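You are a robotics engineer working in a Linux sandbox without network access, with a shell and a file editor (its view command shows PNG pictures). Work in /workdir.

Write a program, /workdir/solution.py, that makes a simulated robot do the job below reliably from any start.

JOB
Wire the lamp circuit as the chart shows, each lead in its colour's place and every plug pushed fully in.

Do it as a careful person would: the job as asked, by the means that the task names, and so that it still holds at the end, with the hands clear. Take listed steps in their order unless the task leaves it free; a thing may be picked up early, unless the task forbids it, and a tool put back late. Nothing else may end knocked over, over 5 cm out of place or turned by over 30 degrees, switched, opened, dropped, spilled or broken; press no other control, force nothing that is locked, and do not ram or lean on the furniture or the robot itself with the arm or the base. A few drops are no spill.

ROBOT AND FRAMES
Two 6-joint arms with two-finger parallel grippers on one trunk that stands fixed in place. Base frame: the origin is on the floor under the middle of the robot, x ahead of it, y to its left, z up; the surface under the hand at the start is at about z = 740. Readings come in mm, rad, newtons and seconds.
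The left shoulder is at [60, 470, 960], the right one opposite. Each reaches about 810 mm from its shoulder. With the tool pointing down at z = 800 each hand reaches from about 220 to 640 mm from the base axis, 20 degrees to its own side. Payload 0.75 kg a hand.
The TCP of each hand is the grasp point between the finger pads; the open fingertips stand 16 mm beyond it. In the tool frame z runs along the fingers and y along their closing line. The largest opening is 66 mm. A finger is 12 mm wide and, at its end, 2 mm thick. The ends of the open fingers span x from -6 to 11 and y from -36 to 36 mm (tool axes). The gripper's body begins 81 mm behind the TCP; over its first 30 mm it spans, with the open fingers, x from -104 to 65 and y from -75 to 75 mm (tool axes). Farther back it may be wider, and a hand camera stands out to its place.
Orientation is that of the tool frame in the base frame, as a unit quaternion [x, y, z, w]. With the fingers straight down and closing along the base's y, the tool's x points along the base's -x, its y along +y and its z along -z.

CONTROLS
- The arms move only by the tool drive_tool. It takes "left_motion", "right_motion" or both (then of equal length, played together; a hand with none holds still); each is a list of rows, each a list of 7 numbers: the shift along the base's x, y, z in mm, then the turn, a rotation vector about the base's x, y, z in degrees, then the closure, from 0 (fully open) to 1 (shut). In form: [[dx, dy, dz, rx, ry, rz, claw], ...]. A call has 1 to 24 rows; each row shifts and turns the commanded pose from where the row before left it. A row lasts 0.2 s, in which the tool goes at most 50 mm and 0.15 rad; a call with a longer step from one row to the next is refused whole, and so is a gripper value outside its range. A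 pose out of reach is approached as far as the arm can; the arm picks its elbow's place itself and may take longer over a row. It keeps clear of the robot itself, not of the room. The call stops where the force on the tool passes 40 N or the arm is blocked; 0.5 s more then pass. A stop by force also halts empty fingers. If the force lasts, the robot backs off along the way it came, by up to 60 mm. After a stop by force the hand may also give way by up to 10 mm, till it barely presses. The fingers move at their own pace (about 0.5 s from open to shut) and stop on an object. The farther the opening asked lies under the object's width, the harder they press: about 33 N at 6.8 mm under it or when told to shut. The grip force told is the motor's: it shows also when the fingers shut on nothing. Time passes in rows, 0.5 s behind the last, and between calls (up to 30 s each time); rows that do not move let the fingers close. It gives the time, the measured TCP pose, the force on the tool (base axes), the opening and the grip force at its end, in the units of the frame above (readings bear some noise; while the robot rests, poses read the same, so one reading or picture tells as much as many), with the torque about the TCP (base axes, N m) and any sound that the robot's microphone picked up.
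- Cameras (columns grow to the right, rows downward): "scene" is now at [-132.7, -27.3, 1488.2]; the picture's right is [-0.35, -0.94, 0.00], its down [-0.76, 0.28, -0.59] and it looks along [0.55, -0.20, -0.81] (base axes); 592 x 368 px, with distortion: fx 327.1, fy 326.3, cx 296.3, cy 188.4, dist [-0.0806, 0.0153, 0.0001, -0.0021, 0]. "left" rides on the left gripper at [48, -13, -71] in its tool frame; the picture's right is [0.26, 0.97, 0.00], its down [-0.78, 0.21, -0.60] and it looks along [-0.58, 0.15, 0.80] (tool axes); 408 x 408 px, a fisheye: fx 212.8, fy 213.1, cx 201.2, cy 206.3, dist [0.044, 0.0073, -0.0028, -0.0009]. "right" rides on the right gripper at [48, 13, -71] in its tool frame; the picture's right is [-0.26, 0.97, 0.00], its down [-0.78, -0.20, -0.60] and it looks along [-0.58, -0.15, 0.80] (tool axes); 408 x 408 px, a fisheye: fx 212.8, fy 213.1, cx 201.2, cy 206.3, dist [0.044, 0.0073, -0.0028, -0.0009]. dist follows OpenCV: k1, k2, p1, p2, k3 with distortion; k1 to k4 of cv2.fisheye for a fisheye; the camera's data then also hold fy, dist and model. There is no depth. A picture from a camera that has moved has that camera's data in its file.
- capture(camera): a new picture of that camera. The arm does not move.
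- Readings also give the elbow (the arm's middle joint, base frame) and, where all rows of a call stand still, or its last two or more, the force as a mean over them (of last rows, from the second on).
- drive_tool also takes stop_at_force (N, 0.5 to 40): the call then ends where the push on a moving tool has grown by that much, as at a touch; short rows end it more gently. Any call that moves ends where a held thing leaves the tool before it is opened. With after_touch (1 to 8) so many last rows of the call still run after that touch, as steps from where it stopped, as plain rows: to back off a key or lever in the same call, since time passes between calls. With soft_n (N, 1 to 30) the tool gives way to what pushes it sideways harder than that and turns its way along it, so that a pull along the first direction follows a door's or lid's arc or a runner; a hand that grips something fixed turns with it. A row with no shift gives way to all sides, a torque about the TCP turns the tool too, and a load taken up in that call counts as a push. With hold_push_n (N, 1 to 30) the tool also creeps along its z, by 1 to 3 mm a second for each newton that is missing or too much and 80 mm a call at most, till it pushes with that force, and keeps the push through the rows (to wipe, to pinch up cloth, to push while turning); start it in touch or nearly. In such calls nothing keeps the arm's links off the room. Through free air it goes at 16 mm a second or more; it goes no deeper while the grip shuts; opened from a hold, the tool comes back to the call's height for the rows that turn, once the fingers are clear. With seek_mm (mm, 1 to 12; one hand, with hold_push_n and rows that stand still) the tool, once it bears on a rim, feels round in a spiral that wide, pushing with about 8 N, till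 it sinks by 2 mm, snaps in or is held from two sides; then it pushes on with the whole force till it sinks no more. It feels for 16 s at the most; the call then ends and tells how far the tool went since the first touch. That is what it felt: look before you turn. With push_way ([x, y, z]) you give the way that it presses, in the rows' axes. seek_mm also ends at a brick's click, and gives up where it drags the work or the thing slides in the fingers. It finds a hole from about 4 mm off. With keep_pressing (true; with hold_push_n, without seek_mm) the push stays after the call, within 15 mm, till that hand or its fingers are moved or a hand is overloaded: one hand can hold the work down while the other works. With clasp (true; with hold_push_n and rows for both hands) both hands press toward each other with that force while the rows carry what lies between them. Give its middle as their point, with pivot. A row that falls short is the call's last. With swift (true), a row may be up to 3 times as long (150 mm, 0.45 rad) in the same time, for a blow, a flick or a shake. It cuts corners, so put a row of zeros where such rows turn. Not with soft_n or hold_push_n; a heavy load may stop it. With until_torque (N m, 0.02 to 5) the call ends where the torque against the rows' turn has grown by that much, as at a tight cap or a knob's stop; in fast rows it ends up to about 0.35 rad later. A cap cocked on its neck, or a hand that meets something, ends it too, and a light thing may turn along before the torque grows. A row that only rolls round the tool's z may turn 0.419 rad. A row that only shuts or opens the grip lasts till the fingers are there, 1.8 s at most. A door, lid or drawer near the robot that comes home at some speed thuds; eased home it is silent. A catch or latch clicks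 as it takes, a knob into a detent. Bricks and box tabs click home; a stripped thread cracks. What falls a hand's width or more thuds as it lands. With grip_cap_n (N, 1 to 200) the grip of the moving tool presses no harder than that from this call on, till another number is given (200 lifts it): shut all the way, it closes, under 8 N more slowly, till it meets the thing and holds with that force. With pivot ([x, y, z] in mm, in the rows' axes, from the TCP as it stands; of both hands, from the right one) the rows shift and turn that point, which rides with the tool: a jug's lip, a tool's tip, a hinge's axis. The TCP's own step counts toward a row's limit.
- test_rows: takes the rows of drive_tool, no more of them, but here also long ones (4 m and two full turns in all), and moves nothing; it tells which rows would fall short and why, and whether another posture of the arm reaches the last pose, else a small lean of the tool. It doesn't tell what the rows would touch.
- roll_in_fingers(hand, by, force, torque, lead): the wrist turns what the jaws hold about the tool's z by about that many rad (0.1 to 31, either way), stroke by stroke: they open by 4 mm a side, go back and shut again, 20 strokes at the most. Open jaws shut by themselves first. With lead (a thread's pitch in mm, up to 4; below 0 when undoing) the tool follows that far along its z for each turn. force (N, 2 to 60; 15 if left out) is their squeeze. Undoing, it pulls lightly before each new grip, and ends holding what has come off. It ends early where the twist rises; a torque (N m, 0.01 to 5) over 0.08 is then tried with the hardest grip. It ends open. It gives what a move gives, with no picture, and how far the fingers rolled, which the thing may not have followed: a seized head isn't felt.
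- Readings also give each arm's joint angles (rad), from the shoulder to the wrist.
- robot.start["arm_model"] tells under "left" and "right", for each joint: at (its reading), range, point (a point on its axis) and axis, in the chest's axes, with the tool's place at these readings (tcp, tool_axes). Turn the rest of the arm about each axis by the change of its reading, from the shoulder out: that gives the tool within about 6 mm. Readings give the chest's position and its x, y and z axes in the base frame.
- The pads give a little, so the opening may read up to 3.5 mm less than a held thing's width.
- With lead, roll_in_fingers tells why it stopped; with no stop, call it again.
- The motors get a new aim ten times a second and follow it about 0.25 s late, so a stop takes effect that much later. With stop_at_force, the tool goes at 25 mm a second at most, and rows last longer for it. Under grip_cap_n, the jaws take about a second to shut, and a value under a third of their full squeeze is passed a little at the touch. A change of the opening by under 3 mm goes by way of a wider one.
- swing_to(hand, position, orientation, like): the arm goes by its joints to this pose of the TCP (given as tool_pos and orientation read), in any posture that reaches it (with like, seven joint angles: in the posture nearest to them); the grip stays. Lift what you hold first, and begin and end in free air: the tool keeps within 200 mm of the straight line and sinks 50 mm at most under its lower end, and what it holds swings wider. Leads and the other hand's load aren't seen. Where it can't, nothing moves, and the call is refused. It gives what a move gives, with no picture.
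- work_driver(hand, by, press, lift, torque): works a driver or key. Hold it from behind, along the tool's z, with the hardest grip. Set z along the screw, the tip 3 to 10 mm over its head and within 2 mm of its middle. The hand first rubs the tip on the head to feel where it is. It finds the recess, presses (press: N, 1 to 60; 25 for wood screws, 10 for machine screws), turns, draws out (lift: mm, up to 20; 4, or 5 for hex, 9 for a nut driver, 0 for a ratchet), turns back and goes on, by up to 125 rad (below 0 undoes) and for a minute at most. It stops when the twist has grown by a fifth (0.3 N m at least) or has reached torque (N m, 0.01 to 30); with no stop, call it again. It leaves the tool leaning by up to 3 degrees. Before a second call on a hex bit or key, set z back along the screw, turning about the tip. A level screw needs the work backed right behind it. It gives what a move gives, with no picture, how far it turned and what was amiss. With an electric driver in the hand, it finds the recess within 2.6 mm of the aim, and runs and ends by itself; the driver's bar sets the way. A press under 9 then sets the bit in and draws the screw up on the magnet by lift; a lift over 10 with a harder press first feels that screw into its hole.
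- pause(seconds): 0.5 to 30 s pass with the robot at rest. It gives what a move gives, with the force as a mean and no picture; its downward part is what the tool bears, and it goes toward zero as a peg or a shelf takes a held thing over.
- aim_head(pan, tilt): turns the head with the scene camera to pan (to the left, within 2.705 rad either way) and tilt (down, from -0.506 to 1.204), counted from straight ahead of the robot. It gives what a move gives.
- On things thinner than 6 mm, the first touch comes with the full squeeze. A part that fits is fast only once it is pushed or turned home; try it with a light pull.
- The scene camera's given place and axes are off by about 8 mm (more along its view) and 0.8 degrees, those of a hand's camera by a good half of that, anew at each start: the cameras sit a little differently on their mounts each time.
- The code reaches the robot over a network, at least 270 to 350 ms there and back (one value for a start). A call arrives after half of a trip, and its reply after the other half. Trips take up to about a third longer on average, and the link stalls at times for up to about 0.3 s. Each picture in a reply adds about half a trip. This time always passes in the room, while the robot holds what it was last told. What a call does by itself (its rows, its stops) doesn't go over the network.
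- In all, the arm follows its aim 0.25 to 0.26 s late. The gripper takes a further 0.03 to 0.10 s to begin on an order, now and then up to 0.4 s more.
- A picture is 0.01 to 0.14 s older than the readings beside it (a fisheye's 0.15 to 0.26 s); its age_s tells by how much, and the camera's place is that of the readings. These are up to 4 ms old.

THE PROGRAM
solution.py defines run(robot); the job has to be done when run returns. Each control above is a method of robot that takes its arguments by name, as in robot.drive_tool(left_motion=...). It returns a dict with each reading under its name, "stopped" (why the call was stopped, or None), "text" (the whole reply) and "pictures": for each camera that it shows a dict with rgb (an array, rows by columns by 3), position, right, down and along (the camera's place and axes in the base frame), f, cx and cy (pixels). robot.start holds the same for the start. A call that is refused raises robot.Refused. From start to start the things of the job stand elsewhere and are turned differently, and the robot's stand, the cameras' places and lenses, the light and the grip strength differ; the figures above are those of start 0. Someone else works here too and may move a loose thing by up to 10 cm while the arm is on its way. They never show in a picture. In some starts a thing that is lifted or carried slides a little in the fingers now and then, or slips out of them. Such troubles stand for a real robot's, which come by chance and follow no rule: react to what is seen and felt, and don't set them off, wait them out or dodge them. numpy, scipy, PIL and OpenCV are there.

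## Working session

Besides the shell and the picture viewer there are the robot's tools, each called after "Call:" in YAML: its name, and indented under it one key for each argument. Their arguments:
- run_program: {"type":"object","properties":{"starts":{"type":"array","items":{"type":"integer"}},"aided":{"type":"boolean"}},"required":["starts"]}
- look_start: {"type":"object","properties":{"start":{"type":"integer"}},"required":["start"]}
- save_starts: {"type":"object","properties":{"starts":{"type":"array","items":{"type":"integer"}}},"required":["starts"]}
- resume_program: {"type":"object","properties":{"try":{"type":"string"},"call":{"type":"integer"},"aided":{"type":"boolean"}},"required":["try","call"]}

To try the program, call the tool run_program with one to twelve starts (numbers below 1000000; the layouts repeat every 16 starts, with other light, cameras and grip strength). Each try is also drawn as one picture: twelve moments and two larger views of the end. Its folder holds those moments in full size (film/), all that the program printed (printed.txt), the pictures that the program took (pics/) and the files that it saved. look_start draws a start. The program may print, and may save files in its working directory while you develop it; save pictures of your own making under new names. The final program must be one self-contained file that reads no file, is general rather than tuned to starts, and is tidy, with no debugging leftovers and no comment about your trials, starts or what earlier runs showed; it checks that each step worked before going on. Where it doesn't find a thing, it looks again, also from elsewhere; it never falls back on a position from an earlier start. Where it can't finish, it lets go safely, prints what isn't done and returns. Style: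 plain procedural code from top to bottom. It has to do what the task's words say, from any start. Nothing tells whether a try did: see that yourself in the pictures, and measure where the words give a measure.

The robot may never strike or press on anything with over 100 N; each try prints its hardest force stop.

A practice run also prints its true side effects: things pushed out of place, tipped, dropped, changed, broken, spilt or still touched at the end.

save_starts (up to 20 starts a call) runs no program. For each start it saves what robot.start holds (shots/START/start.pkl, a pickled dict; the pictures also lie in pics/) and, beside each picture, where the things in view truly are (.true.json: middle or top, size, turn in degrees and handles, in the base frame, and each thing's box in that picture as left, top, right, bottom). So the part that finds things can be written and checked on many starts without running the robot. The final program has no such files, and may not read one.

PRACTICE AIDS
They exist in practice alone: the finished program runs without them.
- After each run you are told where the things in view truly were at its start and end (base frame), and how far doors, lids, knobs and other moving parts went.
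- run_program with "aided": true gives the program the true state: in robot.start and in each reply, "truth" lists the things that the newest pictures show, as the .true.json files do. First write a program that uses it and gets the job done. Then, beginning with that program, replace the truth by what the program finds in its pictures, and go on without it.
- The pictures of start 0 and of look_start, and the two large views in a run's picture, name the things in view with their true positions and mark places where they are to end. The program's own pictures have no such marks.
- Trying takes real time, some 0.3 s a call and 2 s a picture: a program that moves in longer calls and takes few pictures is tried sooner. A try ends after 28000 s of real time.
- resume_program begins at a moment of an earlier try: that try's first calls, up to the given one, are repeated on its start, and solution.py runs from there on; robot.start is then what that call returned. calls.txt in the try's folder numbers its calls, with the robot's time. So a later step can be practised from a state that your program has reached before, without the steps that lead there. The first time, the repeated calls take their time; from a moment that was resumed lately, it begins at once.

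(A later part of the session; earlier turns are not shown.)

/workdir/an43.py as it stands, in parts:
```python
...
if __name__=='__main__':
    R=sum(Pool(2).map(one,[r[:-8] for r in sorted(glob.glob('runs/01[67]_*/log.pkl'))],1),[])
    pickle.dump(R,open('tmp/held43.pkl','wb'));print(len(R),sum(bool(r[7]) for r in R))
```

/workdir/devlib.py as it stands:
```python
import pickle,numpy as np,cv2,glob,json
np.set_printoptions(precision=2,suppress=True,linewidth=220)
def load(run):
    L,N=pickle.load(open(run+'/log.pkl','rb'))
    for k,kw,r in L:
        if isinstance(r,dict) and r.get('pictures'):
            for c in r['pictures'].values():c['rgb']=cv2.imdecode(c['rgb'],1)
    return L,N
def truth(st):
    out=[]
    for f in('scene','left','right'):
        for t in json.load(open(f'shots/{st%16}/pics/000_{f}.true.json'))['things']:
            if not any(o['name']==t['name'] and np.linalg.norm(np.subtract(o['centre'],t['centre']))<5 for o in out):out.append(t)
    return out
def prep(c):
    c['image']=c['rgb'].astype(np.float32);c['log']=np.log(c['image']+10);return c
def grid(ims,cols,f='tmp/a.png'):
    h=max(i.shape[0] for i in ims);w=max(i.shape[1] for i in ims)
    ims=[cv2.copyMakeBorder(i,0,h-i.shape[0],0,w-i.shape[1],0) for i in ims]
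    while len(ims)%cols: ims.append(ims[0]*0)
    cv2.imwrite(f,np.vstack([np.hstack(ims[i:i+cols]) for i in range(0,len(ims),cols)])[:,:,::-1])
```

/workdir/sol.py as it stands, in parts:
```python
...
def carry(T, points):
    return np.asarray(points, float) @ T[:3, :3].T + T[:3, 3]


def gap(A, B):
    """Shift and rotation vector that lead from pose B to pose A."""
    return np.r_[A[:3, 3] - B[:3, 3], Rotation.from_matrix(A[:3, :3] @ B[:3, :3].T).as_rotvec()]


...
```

```bash
cd /workdir; cat > an44.py <<'E'
from rep import *
R=pickle.load(open('tmp/held43.pkl','rb'))
def pit(h0,h):
    D=np.linalg.inv(h0)@h
    return np.degrees(gap(D,np.eye(4))[4]),carry(D,[-34,0,0])[0]+34
from collections import defaultdict
G=defaultdict(list)
for r in R:G[r[0],r[1]].append(r)
print(len(G))
print('share pct',np.percentile([r[6][1] for r in R],[1,5,10,25,50,75]))
print('pitch pct',np.percentile([pit(r[5],r[6][0])[0] for r in R],[1,5,10,25,50,75,90,95,99]))
for key,rs in G.items():
    if any(r[6][1]<0.45 or abs(pit(r[5],r[8])[0])>9 for r in rs):
        print(key,rs[0][4])
        for r in rs[:14]:
            b=max(r[7],key=lambda f:f[1]-0.5*abs(np.radians(pit(r[5],f[0])[0]))) if r[7] else None
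            print('   ',r[2],'pk',r[3],'anch %.2f p%.0f s%.1f px%.1f'%(r[6][1],*pit(r[5],r[6][0]),np.linalg.norm(r[6][2]-r[10])),'| used %.2f p%.0f s%.1f dpx%.1f'%(r[9],*pit(r[5],r[8]),np.linalg.norm(r[11]-r[6][2])),'| best %.2f p%.0f s%.1f dpx%.1f'%(b[1],*pit(r[5],b[0]),np.linalg.norm(b[2]-r[6][2])) if b else '')
E
python3 an44.py | cut -c1-130 | head -230
```

```text
176
share pct [0.43 0.48 0.54 0.61 0.68 0.75]
pitch pct [-5.15 -3.78 -3.12 -2.29 -1.35 -0.28  0.71  1.55  3.64]
('016_start10', 141) blue
    143 pk 0 anch 0.54 p1 s0.5 px2.9 | used 0.73 p12 s-0.7 dpx6.3 | best 0.73 p12 s-0.7 dpx6.3
    145 pk 0 anch 0.53 p0 s0.2 px2.0 | used 0.47 p6 s-2.1 dpx3.5 | best 0.53 p0 s0.2 dpx0.0
    147 pk 0 anch 0.65 p-1 s0.9 px1.8 | used 0.56 p3 s-1.3 dpx2.5 
    150 pk 0 anch 0.66 p-1 s0.5 px1.7 | used 0.63 p-1 s0.1 dpx0.1 
    152 pk 0 anch 0.76 p-1 s-0.0 px1.0 | used 0.73 p-0 s-0.3 dpx0.2 
    154 pk 0 anch 0.73 p-1 s-0.2 px1.2 | used 0.75 p-1 s-0.2 dpx0.0 
    156 pk 0 anch 0.64 p1 s-1.5 px1.7 | used 0.64 p1 s-1.4 dpx0.0 
    165 pk 1 anch 0.61 p0 s0.0 px2.4 | used 0.61 p0 s0.1 dpx0.1 | best 0.64 p-1 s1.2 dpx0.4
    168 pk 1 anch 0.59 p1 s-0.3 px3.1 | used 0.61 p1 s0.0 dpx0.1 | best 0.61 p0 s0.9 dpx0.4
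    170 pk 1 anch 0.75 p-1 s0.4 px1.2 | used 0.76 p-1 s0.7 dpx0.0 
    172 pk 1 anch 0.79 p-1 s-0.3 px1.2 | used 0.79 p-1 s0.0 dpx0.0 
    174 pk 1 anch 0.76 p0 s-0.9 px1.7 | used 0.78 p0 s-0.7 dpx0.1 
('016_start10', 235) yellow
    237 pk 0 anch 0.45 p-0 s1.0 px2.9 | used 0.57 p8 s-0.2 dpx6.0 | best 0.53 p-1 s3.0 dpx4.0
    239 pk 0 anch 0.63 p-0 s1.3 px2.8 | used 0.65 p-1 s1.7 dpx0.1 
    241 pk 0 anch 0.48 p-0 s1.3 px3.2 | used 0.57 p-1 s2.3 dpx0.3 | best 0.65 p9 s0.4 dpx5.7
    244 pk 0 anch 0.56 p3 s0.9 px5.6 | used 0.64 p-0 s2.5 dpx1.4 | best 0.63 p8 s0.2 dpx3.2
    246 pk 0 anch 0.59 p2 s1.4 px2.9 | used 0.63 p1 s2.8 dpx0.3 | best 0.63 p2 s2.9 dpx0.1
    248 pk 0 anch 0.58 p-0 s1.4 px3.0 | used 0.62 p-2 s2.8 dpx0.4 | best 0.58 p-0 s1.4 dpx0.0
    250 pk 0 anch 0.51 p2 s0.9 px4.9 | used 0.55 p-2 s2.7 dpx2.9 | best 0.56 p-2 s3.3 dpx7.2
('016_start12', 175) blue
    177 pk 0 anch 0.44 p1 s0.9 px1.7 | used 0.44 p1 s0.9 dpx0.0 | best 0.47 p-0 s2.3 dpx0.3
    180 pk 0 anch 0.59 p1 s0.4 px2.2 | used 0.62 p1 s0.7 dpx0.0 | best 0.65 p1 s1.6 dpx0.2
    182 pk 0 anch 0.44 p1 s0.4 px1.7 | used 0.47 p1 s0.7 dpx0.1 | best 0.51 p0 s1.8 dpx0.3
    184 pk 0 anch 0.45 p0 s0.4 px1.2 | used 0.47 p-0 s0.7 dpx0.3 | best 0.47 p-1 s1.9 dpx0.6
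    186 pk 0 anch 0.42 p-1 s0.8 px1.4 | used 0.44 p-1 s1.0 dpx0.0 | best 0.53 p2 s-1.0 dpx2.0
('016_start12', 306) black
    308 pk 0 anch 0.56 p-1 s-0.6 px1.0 | used 0.56 p-1 s-0.6 dpx0.0 | best 0.56 p-1 s-0.6 dpx0.0
    311 pk 0 anch 0.52 p-0 s-0.4 px1.8 | used 0.65 p11 s-2.2 dpx11.7 | best 0.65 p11 s-2.2 dpx11.7
    313 pk 0 anch 0.60 p-3 s-0.3 px2.4 | used 0.60 p11 s-1.5 dpx15.4 | best 0.60 p-3 s-0.3 dpx0.0
    315 pk 0 anch 0.55 p-2 s-0.6 px1.6 | used 0.56 p7 s-1.4 dpx10.5 | best 0.58 p-3 s0.1 dpx0.2
    317 pk 0 anch 0.62 p-1 s-0.3 px0.7 | used 0.66 p0 s-0.7 dpx1.5 
('016_start14', 405) yellow
    407 pk 0 anch 0.72 p-1 s0.7 px2.1 | used 0.72 p-1 s0.7 dpx0.0 
    410 pk 0 anch 0.55 p-1 s0.3 px2.4 | used 0.82 p15 s-1.3 dpx16.3 | best 0.74 p16 s-2.1 dpx16.4
    412 pk 0 anch 0.65 p-3 s1.6 px1.1 | used 0.65 p6 s-0.1 dpx7.8 
    414 pk 0 anch 0.51 p-3 s1.3 px1.2 | used 0.64 p2 s1.1 dpx5.0 | best 0.65 p7 s-0.5 dpx7.8
    416 pk 0 anch 0.57 p-0 s0.3 px2.2 | used 0.67 p3 s0.9 dpx5.3 | best 0.57 p-0 s0.3 dpx0.0
('016_start3', 399) yellow
    401 pk 0 anch 0.48 p1 s1.3 px2.8 | used 0.48 p1 s1.3 dpx0.0 | best 0.55 p1 s2.6 dpx0.3
    404 pk 0 anch 0.53 p-2 s1.9 px1.3 | used 0.59 p-2 s2.7 dpx0.2 | best 0.59 p-2 s3.3 dpx0.5
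    406 pk 0 anch 0.58 p-2 s2.0 px1.8 | used 0.61 p-2 s3.0 dpx0.2 | best 0.59 p-2 s3.3 dpx0.0
    408 pk 0 anch 0.52 p-2 s1.8 px1.2 | used 0.57 p-3 s2.8 dpx0.2 | best 0.56 p-2 s3.3 dpx0.1
    410 pk 0 anch 0.43 p-2 s1.8 px1.2 | used 0.52 p-3 s3.4 dpx0.6 | best 0.60 p13 s-1.3 dpx15.8
('016_start5', 150) blue
    152 pk 0 anch 0.43 p0 s0.6 px1.4 | used 0.57 p1 s2.3 dpx0.3 | best 0.57 p1 s2.3 dpx0.3
    155 pk 0 anch 0.49 p1 s0.2 px2.3 | used 0.50 p1 s1.2 dpx0.2 | best 0.54 p1 s-1.4 dpx0.4
    157 pk 0 anch 0.49 p1 s-0.2 px2.4 | used 0.66 p-8 s2.7 dpx11.8 | best 0.59 p6 s-0.5 dpx2.9
    159 pk 0 anch 0.48 p1 s-0.5 px2.3 | used 0.55 p-4 s1.8 dpx8.7 | best 0.67 p5 s-0.8 dpx2.6
    161 pk 0 anch 0.44 p-0 s-0.3 px2.4 | used 0.48 p-8 s2.2 dpx11.7 | best 0.63 p5 s-0.8 dpx3.1
    170 pk 1 anch 0.68 p-0 s1.4 px1.7 | used 0.56 p-5 s3.0 dpx7.3 
    172 pk 1 anch 0.61 p1 s0.9 px2.0 | used 0.62 p-2 s2.2 dpx1.7 | best 0.71 p1 s2.6 dpx0.3
    175 pk 1 anch 0.61 p-1 s0.5 px2.4 | used 0.61 p-1 s1.5 dpx0.2 | best 0.65 p0 s2.5 dpx0.3
    177 pk 1 anch 0.50 p-0 s0.5 px2.2 | used 0.48 p-2 s1.4 dpx1.0 | best 0.59 p-0 s2.6 dpx0.9
    179 pk 1 anch 0.44 p-2 s0.7 px2.0 | used 0.47 p-3 s1.7 dpx0.7 | best 0.53 p-1 s2.6 dpx0.7
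    181 pk 1 anch 0.48 p0 s-0.2 px1.9 | used 0.52 p-0 s0.9 dpx0.2 | best 0.57 p1 s1.8 dpx0.3
('016_start8', 303) yellow
    305 pk 0 anch 0.56 p-6 s1.8 px2.8 | used 0.56 p-6 s1.8 dpx0.0 | best 0.56 p-6 s1.8 dpx0.0
    307 pk 0 anch 0.44 p-5 s1.7 px1.4 | used 0.54 p-12 s3.8 dpx4.2 | best 0.44 p-5 s1.7 dpx0.0
    309 pk 0 anch 0.49 p-6 s1.9 px1.5 | used 0.63 p-18 s5.8 dpx5.4 | best 0.49 p-6 s1.9 dpx0.0
('016_start8', 363) yellow
    365 pk 0 anch 0.45 p2 s0.9 px3.5 | used 0.59 p16 s-2.4 dpx15.7 | best 0.55 p2 s2.5 dpx0.2
    367 pk 0 anch 0.58 p3 s0.8 px4.5 | used 0.57 p2 s2.4 dpx0.6 | best 0.58 p3 s0.8 dpx0.0
    369 pk 0 anch 0.50 p-0 s0.7 px2.2 | used 0.54 p-1 s2.0 dpx0.5 | best 0.50 p-0 s0.7 dpx0.0
    372 pk 0 anch 0.50 p0 s0.8 px3.8 | used 0.57 p-2 s2.1 dpx0.6 | best 0.70 p21 s4.9 dpx10.1
    374 pk 0 anch 0.64 p-4 s1.6 px0.4 | used 0.69 p-5 s2.5 dpx0.2 
    376 pk 0 anch 0.49 p-4 s1.4 px0.1 | used 0.64 p-5 s2.7 dpx0.7 | best 0.57 p-5 s2.9 dpx0.7
    378 pk 0 anch 0.49 p-2 s0.6 px0.9 | used 0.55 p-5 s2.4 dpx1.6 | best 0.65 p12 s-2.0 dpx15.9
('017_start105', 133) blue
    135 pk 0 anch 0.69 p-1 s2.5 px2.4 | used 0.69 p-1 s2.5 dpx0.0 
    138 pk 0 anch 0.67 p-1 s1.7 px3.1 | used 0.73 p-1 s2.8 dpx0.1 
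    140 pk 0 anch 0.44 p-0 s1.0 px3.1 | used 0.55 p-2 s2.6 dpx0.7 | best 0.58 p-1 s-1.9 dpx0.2
    142 pk 0 anch 0.47 p-1 s1.4 px3.6 | used 0.51 p-2 s2.0 dpx0.3 | best 0.56 p-1 s-1.1 dpx0.1
    144 pk 0 anch 0.48 p1 s0.6 px2.4 | used 0.48 p-0 s1.5 dpx0.3 | best 0.53 p1 s-1.9 dpx0.0
('017_start107', 85) red
    87 pk 0 anch 0.62 p-8 s-1.0 px4.6 | used 0.62 p-8 s-1.0 dpx0.0 | best 0.69 p-14 s-0.3 dpx3.4
    89 pk 0 anch 0.77 p-9 s-0.8 px3.7 | used 0.84 p-12 s-0.4 dpx1.7 
    91 pk 0 anch 0.82 p-9 s-1.0 px3.6 | used 0.88 p-13 s-0.3 dpx2.5 
    94 pk 0 anch 0.73 p-9 s-1.1 px3.7 | used 0.79 p-14 s-0.2 dpx2.7 
    96 pk 0 anch 0.66 p-9 s-1.3 px4.3 | used 0.76 p-14 s-0.3 dpx2.6 
    98 pk 0 anch 0.64 p-9 s-1.3 px4.3 | used 0.75 p-14 s-0.4 dpx2.7 
    100 pk 0 anch 0.66 p-9 s-1.2 px4.3 | used 0.76 p-14 s-0.4 dpx2.7 
('017_start109', 282) yellow
    284 pk 0 anch 0.46 p-2 s3.1 px1.7 | used 0.46 p-2 s3.1 dpx0.0 | best 0.54 p-2 s4.5 dpx0.2
    287 pk 0 anch 0.47 p-2 s3.4 px1.6 | used 0.49 p-2 s4.6 dpx0.1 | best 0.49 p-1 s4.9 dpx0.3
    289 pk 0 anch 0.44 p-4 s3.7 px3.3 | used 0.58 p-6 s4.9 dpx0.8 | best 0.49 p-3 s5.3 dpx1.3
    291 pk 0 anch 0.49 p-2 s2.8 px2.0 | used 0.61 p-3 s4.3 dpx0.3 | best 0.63 p-2 s5.1 dpx0.3
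    293 pk 0 anch 0.50 p-5 s3.2 px3.8 | used 0.56 p-6 s4.1 dpx0.3 | best 0.58 p-8 s4.1 dpx1.5
('017_start110', 150) blue
    152 pk 0 anch 0.59 p-0 s2.7 px0.9 | used 0.75 p8 s1.5 dpx5.1 | best 0.75 p8 s1.5 dpx5.1
    154 pk 0 anch 0.62 p2 s2.3 px1.5 | used 0.59 p5 s2.3 dpx1.7 
    156 pk 0 anch 0.68 p1 s2.5 px0.6 | used 0.67 p1 s3.3 dpx0.3 
    159 pk 0 anch 0.61 p1 s2.1 px1.1 | used 0.62 p-0 s3.5 dpx0.2 | best 0.64 p1 s3.7 dpx0.2
    161 pk 0 anch 0.58 p2 s1.2 px2.2 | used 0.65 p1 s3.0 dpx0.2 | best 0.65 p8 s0.6 dpx2.9
    163 pk 0 anch 0.43 p-0 s1.8 px0.9 | used 0.51 p-1 s3.0 dpx0.1 | best 0.50 p0 s-0.6 dpx1.0
    165 pk 0 anch 0.57 p1 s1.5 px1.3 | used 0.56 p1 s2.8 dpx0.1 | best 0.57 p1 s1.5 dpx0.0
('017_start110', 192) yellow
    194 pk 0 anch 0.77 p-1 s1.8 px1.0 | used 0.77 p-1 s1.8 dpx0.0 
    197 pk 0 anch 0.76 p-2 s2.1 px1.8 | used 0.72 p-3 s2.8 dpx0.6 
    199 pk 0 anch 0.69 p-2 s2.2 px3.2 | used 0.70 p-4 s2.9 dpx0.7 
    201 pk 0 anch 0.68 p-3 s2.5 px3.9 | used 0.73 p-9 s3.8 dpx3.0 
    203 pk 0 anch 0.75 p-2 s2.2 px2.3 | used 0.69 p-8 s3.7 dpx3.9 
    213 pk 1 anch 0.73 p-2 s1.6 px1.3 | used 0.72 p-7 s2.4 dpx2.1 
    216 pk 1 anch 0.84 p-1 s2.2 px0.8 | used 0.74 p-7 s3.4 dpx2.7 
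    218 pk 1 anch 0.77 p-1 s2.2 px0.7 | used 0.70 p-5 s3.6 dpx2.1 
    220 pk 1 anch 0.76 p-2 s2.1 px1.4 | used 0.72 p-10 s3.6 dpx5.0 
    222 pk 1 anch 0.67 p-4 s2.2 px3.9 | used 0.74 p-10 s4.1 dpx2.6 
('017_start110', 290) yellow
    292 pk 0 anch 0.61 p2 s1.1 px0.9 | used 0.61 p2 s1.1 dpx0.0 | best 0.66 p1 s2.4 dpx0.7
    295 pk 0 anch 0.47 p1 s1.2 px0.9 | used 0.46 p1 s1.1 dpx0.3 | best 0.50 p-0 s3.1 dpx0.5
    297 pk 0 anch 0.63 p-2 s1.3 px2.0 | used 0.58 p-1 s1.6 dpx0.1 
    299 pk 0 anch 0.58 p-2 s1.2 px2.3 | used 0.55 p-2 s1.3 dpx0.1 | best 0.58 p-2 s1.2 dpx0.0
    301 pk 0 anch 0.45 p-1 s1.2 px1.7 | used 0.62 p13 s-0.3 dpx14.1 | best 0.60 p7 s0.5 dpx7.6
    307 pk 1 anch 0.57 p-2 s1.5 px2.0 | used 0.65 p-3 s3.5 dpx0.1 | best 0.61 p-2 s3.2 dpx0.3
    309 pk 1 anch 0.58 p0 s1.7 px1.7 | used 0.67 p-2 s3.3 dpx0.8 | best 0.63 p1 s2.9 dpx0.1
    312 pk 1 anch 0.44 p-1 s1.2 px0.9 | used 0.50 p-3 s3.2 dpx1.1 | best 0.54 p13 s-1.6 dpx12.5
    314 pk 1 anch 0.38 p-1 s1.5 px0.8 | used 0.44 p-3 s3.7 dpx0.8 | best 0.52 p8 s-0.3 dpx8.0
    316 pk 1 anch 0.44 p-2 s1.4 px1.1 | used 0.54 p-3 s3.5 dpx0.3 | best 0.54 p-1 s3.9 dpx0.1
    318 pk 1 anch 0.49 p-2 s1.5 px1.3 | used 0.59 p-3 s3.5 dpx0.2 | best 0.56 p-2 s3.8 dpx0.2
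('017_start111', 334) yellow
    336 pk 0 anch 0.54 p-3 s0.3 px2.0 | used 0.76 p22 s6.5 dpx15.6 | best 0.61 p-5 s1.1 dpx1.3
    338 pk 0 anch 0.60 p-0 s0.9 px2.1 | used 0.52 p-8 s2.4 dpx10.3 | best 0.60 p-1 s1.9 dpx0.2
    340 pk 0 anch 0.59 p-1 s-0.0 px1.2 | used 0.55 p-4 s1.2 dpx1.6 | best 0.59 p-1 s-0.0 dpx0.0
    342 pk 0 anch 0.48 p-0 s-0.1 px1.8 | used 0.50 p-2 s0.6 dpx0.8 | best 0.52 p1 s-1.3 dpx0.5
    345 pk 0 anch 0.45 p0 s-0.2 px3.5 | used 0.49 p-1 s0.4 dpx0.7 | best 0.77 p21 s6.8 dpx10.9
    347 pk 0 anch 0.64 p-2 s-0.2 px1.7 | used 0.64 p-2 s0.1 dpx0.1 
    349 pk 0 anch 0.54 p-2 s-0.3 px1.1 | used 0.55 p-3 s0.1 dpx0.1 | best 0.54 p-2 s-0.3 dpx0.0
    351 pk 0 anch 0.52 p-2 s-0.3 px1.8 | used 0.62 p8 s-1.2 dpx12.1 | best 0.62 p10 s-3.1 dpx13.2
    360 pk 1 anch 0.52 p0 s-0.6 px2.0 | used 0.62 p3 s-0.2 dpx4.7 | best 0.62 p1 s-1.7 dpx0.2
    362 pk 1 anch 0.54 p-3 s0.4 px1.3 | used 0.54 p-2 s0.4 dpx0.5 | best 0.54 p-3 s0.4 dpx0.0
    364 pk 1 anch 0.59 p-1 s-0.3 px1.8 | used 0.59 p-2 s0.2 dpx0.7 | best 0.59 p-1 s-0.3 dpx0.0
    367 pk 1 anch 0.54 p0 s0.1 px4.0 | used 0.54 p-0 s0.6 dpx0.5 | best 0.54 p0 s0.1 dpx0.0
    369 pk 1 anch 0.70 p-1 s-0.2 px2.0 | used 0.67 p-2 s0.2 dpx0.2 
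    371 pk 1 anch 0.54 p-2 s-0.4 px0.7 | used 0.52 p-3 s0.2 dpx0.1 | best 0.54 p-2 s-0.4 dpx0.0
('017_start96', 425) yellow
    427 pk 0 anch 0.55 p-1 s-0.1 px1.8 | used 0.70 p17 s-4.0 dpx20.2 | best 0.70 p17 s-4.0 dpx20.2
    429 pk 0 anch 0.55 p-4 s1.5 px0.8 | used 0.61 p-6 s2.4 dpx0.9 | best 0.59 p-4 s3.1 dpx0.2
    431 pk 0 anch 0.56 p-2 s1.0 px1.0 | used 0.70 p2 s0.8 dpx5.9 | best 0.56 p-2 s1.0 dpx0.0
    433 pk 0 anch 0.51 p-2 s0.3 px1.4 | used 0.68 p14 s-0.3 dpx19.4 | best 0.67 p16 s-2.8 dpx20.6
    436 pk 0 anch 0.55 p-2 s-0.2 px2.2 | used 0.70 p11 s0.0 dpx16.7 | best 0.59 p-1 s-1.9 dpx0.4
    438 pk 0 anch 0.54 p-2 s-0.3 px1.6 | used 0.71 p10 s-0.2 dpx16.2 | best 0.65 p12 s-2.7 dpx16.6
    440 pk 0 anch 0.42 p-2 s0.7 px1.6 | used 0.62 p10 s-0.1 dpx16.4 | best 0.60 p12 s-2.8 dpx16.8
    442 pk 0 anch 0.53 p-2 s0.7 px0.6 | used 0.69 p10 s-0.5 dpx14.8 | best 0.53 p-2 s0.7 dpx0.0
    452 pk 1 anch 0.53 p-1 s0.4 px1.5 | used 0.56 p7 s0.3 dpx12.0 | best 0.53 p-0 s-1.3 dpx0.6
    454 pk 1 anch 0.60 p-5 s1.7 px1.5 | used 0.57 p5 s0.8 dpx11.0 | best 0.65 p-5 s3.6 dpx0.3
    456 pk 1 anch 0.54 p-3 s1.4 px1.5 | used 0.51 p1 s1.1 dpx5.5 | best 0.57 p-5 s-0.0 dpx0.6
    458 pk 1 anch 0.46 p-3 s1.0 px0.5 | used 0.73 p12 s0.0 dpx18.7 | best 0.68 p14 s-2.3 dpx19.6
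    461 pk 1 anch 0.66 p-2 s-0.1 px2.4 | used 0.70 p10 s-0.2 dpx16.1 
    463 pk 1 anch 0.54 p-2 s0.6 px0.9 | used 0.63 p7 s0.2 dpx13.0 | best 0.54 p-2 s0.6 dpx0.0
('017_start97', 106) blue
    108 pk 0 anch 0.47 p3 s1.6 px2.9 | used 0.47 p3 s1.6 dpx0.0 | best 0.47 p3 s1.6 dpx0.0
    111 pk 0 anch 0.46 p4 s1.1 px3.4 | used 0.46 p4 s1.5 dpx0.3 | best 0.54 p9 s0.1 dpx2.7
    113 pk 0 anch 0.42 p0 s2.2 px0.9 | used 0.62 p10 s0.4 dpx6.3 | best 0.67 p9 s-0.0 dpx6.0
    115 pk 0 anch 0.44 p0 s1.9 px0.9 | used 0.53 p6 s0.2 dpx3.6 | best 0.46 p0 s3.4 dpx0.3
    117 pk 0 anch 0.39 p-0 s1.5 px0.7 | used 0.51 p8 s-1.9 dpx4.3 | best 0.54 p-0 s3.6 dpx0.1
    134 pk 1 anch 0.50 p5 s1.3 px4.1 | used 0.70 p19 s-0.1 dpx8.1 | best 0.59 p10 s-0.0 dpx3.0
    136 pk 1 anch 0.50 p4 s1.7 px2.7 | used 0.47 p20 s-0.5 dpx9.5 | best 0.63 p3 s3.7 dpx0.8
    138 pk 1 anch 0.54 p5 s1.8 px3.3 | used 0.47 p19 s-2.3 dpx9.2 | best 0.69 p10 s-0.1 dpx3.4
    141 pk 1 anch 0.43 p2 s1.6 px2.2 | used 0.46 p20 s-2.3 dpx11.1 | best 0.52 p1 s3.8 dpx1.3
    143 pk 1 anch 0.48 p3 s1.8 px2.0 | used 0.44 p20 s-2.0 dpx11.4 | best 0.57 p2 s3.7 dpx0.6
    145 pk 1 anch 0.42 p3 s1.8 px1.5 | used 0.55 p21 s2.5 dpx9.5 | best 0.45 p2 s3.7 dpx0.7
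    147 pk 1 anch 0.47 p3 s2.1 px1.9 | used 0.44 p21 s-2.7 dpx10.4 | best 0.47 p3 s2.1 dpx0.0
    157 pk 2 anch 0.62 p5 s1.3 px4.4 | used 0.62 p20 s-1.8 dpx8.3 | best 0.66 p4 s3.2 dpx0.7
    159 pk 2 anch 0.48 p4 s2.0 px2.9 | used 0.50 p20 s-1.9 dpx9.5 | best 0.55 p9 s0.3 dpx2.9
('017_start97', 209) blue
    211 pk 0 anch 0.54 p1 s0.9 px2.9 | used 0.54 p1 s0.9 dpx0.0 | best 0.53 p0 s2.4 dpx0.5
    214 pk 0 anch 0.55 p0 s0.6 px2.8 | used 0.58 p1 s1.0 dpx0.4 | best 0.55 p0 s0.6 dpx0.0
    216 pk 0 anch 0.46 p1 s0.4 px2.7 | used 0.51 p1 s0.9 dpx0.2 | best 0.46 p1 s0.4 dpx0.0
    218 pk 0 anch 0.50 p-0 s0.2 px2.1 | used 0.49 p0 s0.9 dpx0.1 | best 0.50 p-0 s0.2 dpx0.0
    220 pk 0 anch 0.44 p2 s0.1 px3.7 | used 0.44 p2 s0.6 dpx0.2 | best 0.45 p3 s-1.2 dpx0.2
('017_start97', 490) yellow
    492 pk 0 anch 0.55 p2 s2.0 px1.5 | used 0.55 p2 s2.0 dpx0.0 | best 0.58 p1 s3.4 dpx0.2
    495 pk 0 anch 0.36 p2 s1.0 px1.8 | used 0.43 p1 s2.7 dpx0.9 | best 0.49 p2 s4.0 dpx1.0
    497 pk 0 anch 0.44 p-0 s1.6 px1.2 | used 0.56 p9 s1.5 dpx8.1 | best 0.59 p9 s0.6 dpx8.0
    499 pk 0 anch 0.41 p0 s1.4 px0.8 | used 0.65 p3 s2.9 dpx1.8 | best 0.67 p9 s0.9 dpx7.0
    501 pk 0 anch 0.62 p0 s2.0 px1.5 | used 0.56 p5 s2.6 dpx5.9 
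    511 pk 1 anch 0.46 p1 s1.6 px2.1 | used 0.50 p3 s3.3 dpx0.9 | best 0.54 p2 s3.8 dpx0.1
    514 pk 1 anch 0.54 p4 s1.3 px5.1 | used 0.53 p3 s2.3 dpx0.0 | best 0.59 p9 s0.6 dpx2.7
    516 pk 1 anch 0.53 p0 s1.7 px1.2 | used 0.63 p1 s4.2 dpx0.2 | best 0.67 p1 s4.3 dpx0.1
    518 pk 1 anch 0.53 p-1 s2.3 px1.5 | used 0.54 p-0 s3.5 dpx0.4 | best 0.67 p9 s0.8 dpx8.0
    520 pk 1 anch 0.56 p0 s2.1 px1.9 | used 0.59 p3 s2.3 dpx5.1 | best 0.65 p9 s0.8 dpx7.9
```

```bash
cd /workdir; cat > an45.py <<'E'
from rep import *
import glob
from collections import Counter
C=Counter();lags=[]
for run in [r[:-8] for r in sorted(glob.glob('runs/01[67]_*/log.pkl'))]:
    L,N=pickle.load(open(run+'/log.pkl','rb'));s='';on=False
    for i,t,k in N:
        if t=='plan':sock=k['socket'];s='';on=False
        if t=='shut':on=True;s=''
        if t=='look' and on:lk='x' if sock in k['seen'] else ('o' if k['seen'] else '.')
        if t=='stage':s+=lk.upper().replace('.','_')
        if t=='held' and N[[n for n,x in enumerate(N) if x[0]==i and x[1]=='held'][0]+1][1]!='stage':s+=lk
        if t=='poke':
            C[s,bool(k['went_in'])]+=1
            if 'X' not in s or s.count('x')<2:print(run,i,sock,s,k['went_in'])
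            s=''
for k,v in C.most_common():print(k,v)
E
python3 an45.py
```

```text
runs/016_start12 327 (1, 1) Xx.oo True
runs/016_start14 427 (2, 0) Xx... True
runs/017_start107 208 (2, 1) OO_xxxx True
runs/017_start96 449 (2, 0) X_XX.... False
runs/017_start96 475 (2, 0) OOOX.... False
runs/017_start96 501 (2, 0) XOO.... True
runs/017_start97 154 (2, 1) XOOoooo False
runs/017_start97 179 (2, 1) OOOoooo True
('Xxxxx', True) 136
('Xxxxx', False) 28
('XXxxxx', True) 14
('_Xxxxx', True) 7
('XXxxxx', False) 3
('XXXxxxx', True) 3
('_Xxxx.', True) 3
('OXxxxx', True) 2
('_Xxxxx', False) 2
('XXXxxxx', False) 1
('Xx.oo', True) 1
('Xx...', True) 1
('X_Xxxxx', True) 1
('_Xxxxo', True) 1
('Xxxx.', False) 1
('OXxxoo', True) 1
('_Xxxxo', False) 1
('OO_xxxx', True) 1
('Xxxx.', True) 1
('X_XXxxxx', False) 1
('_XXxxxx', True) 1
('X_XX....', False) 1
('OOOX....', False) 1
('XOO....', True) 1
('XOOoooo', False) 1
('OOOoooo', True) 1
('Xxx.x', False) 1
```

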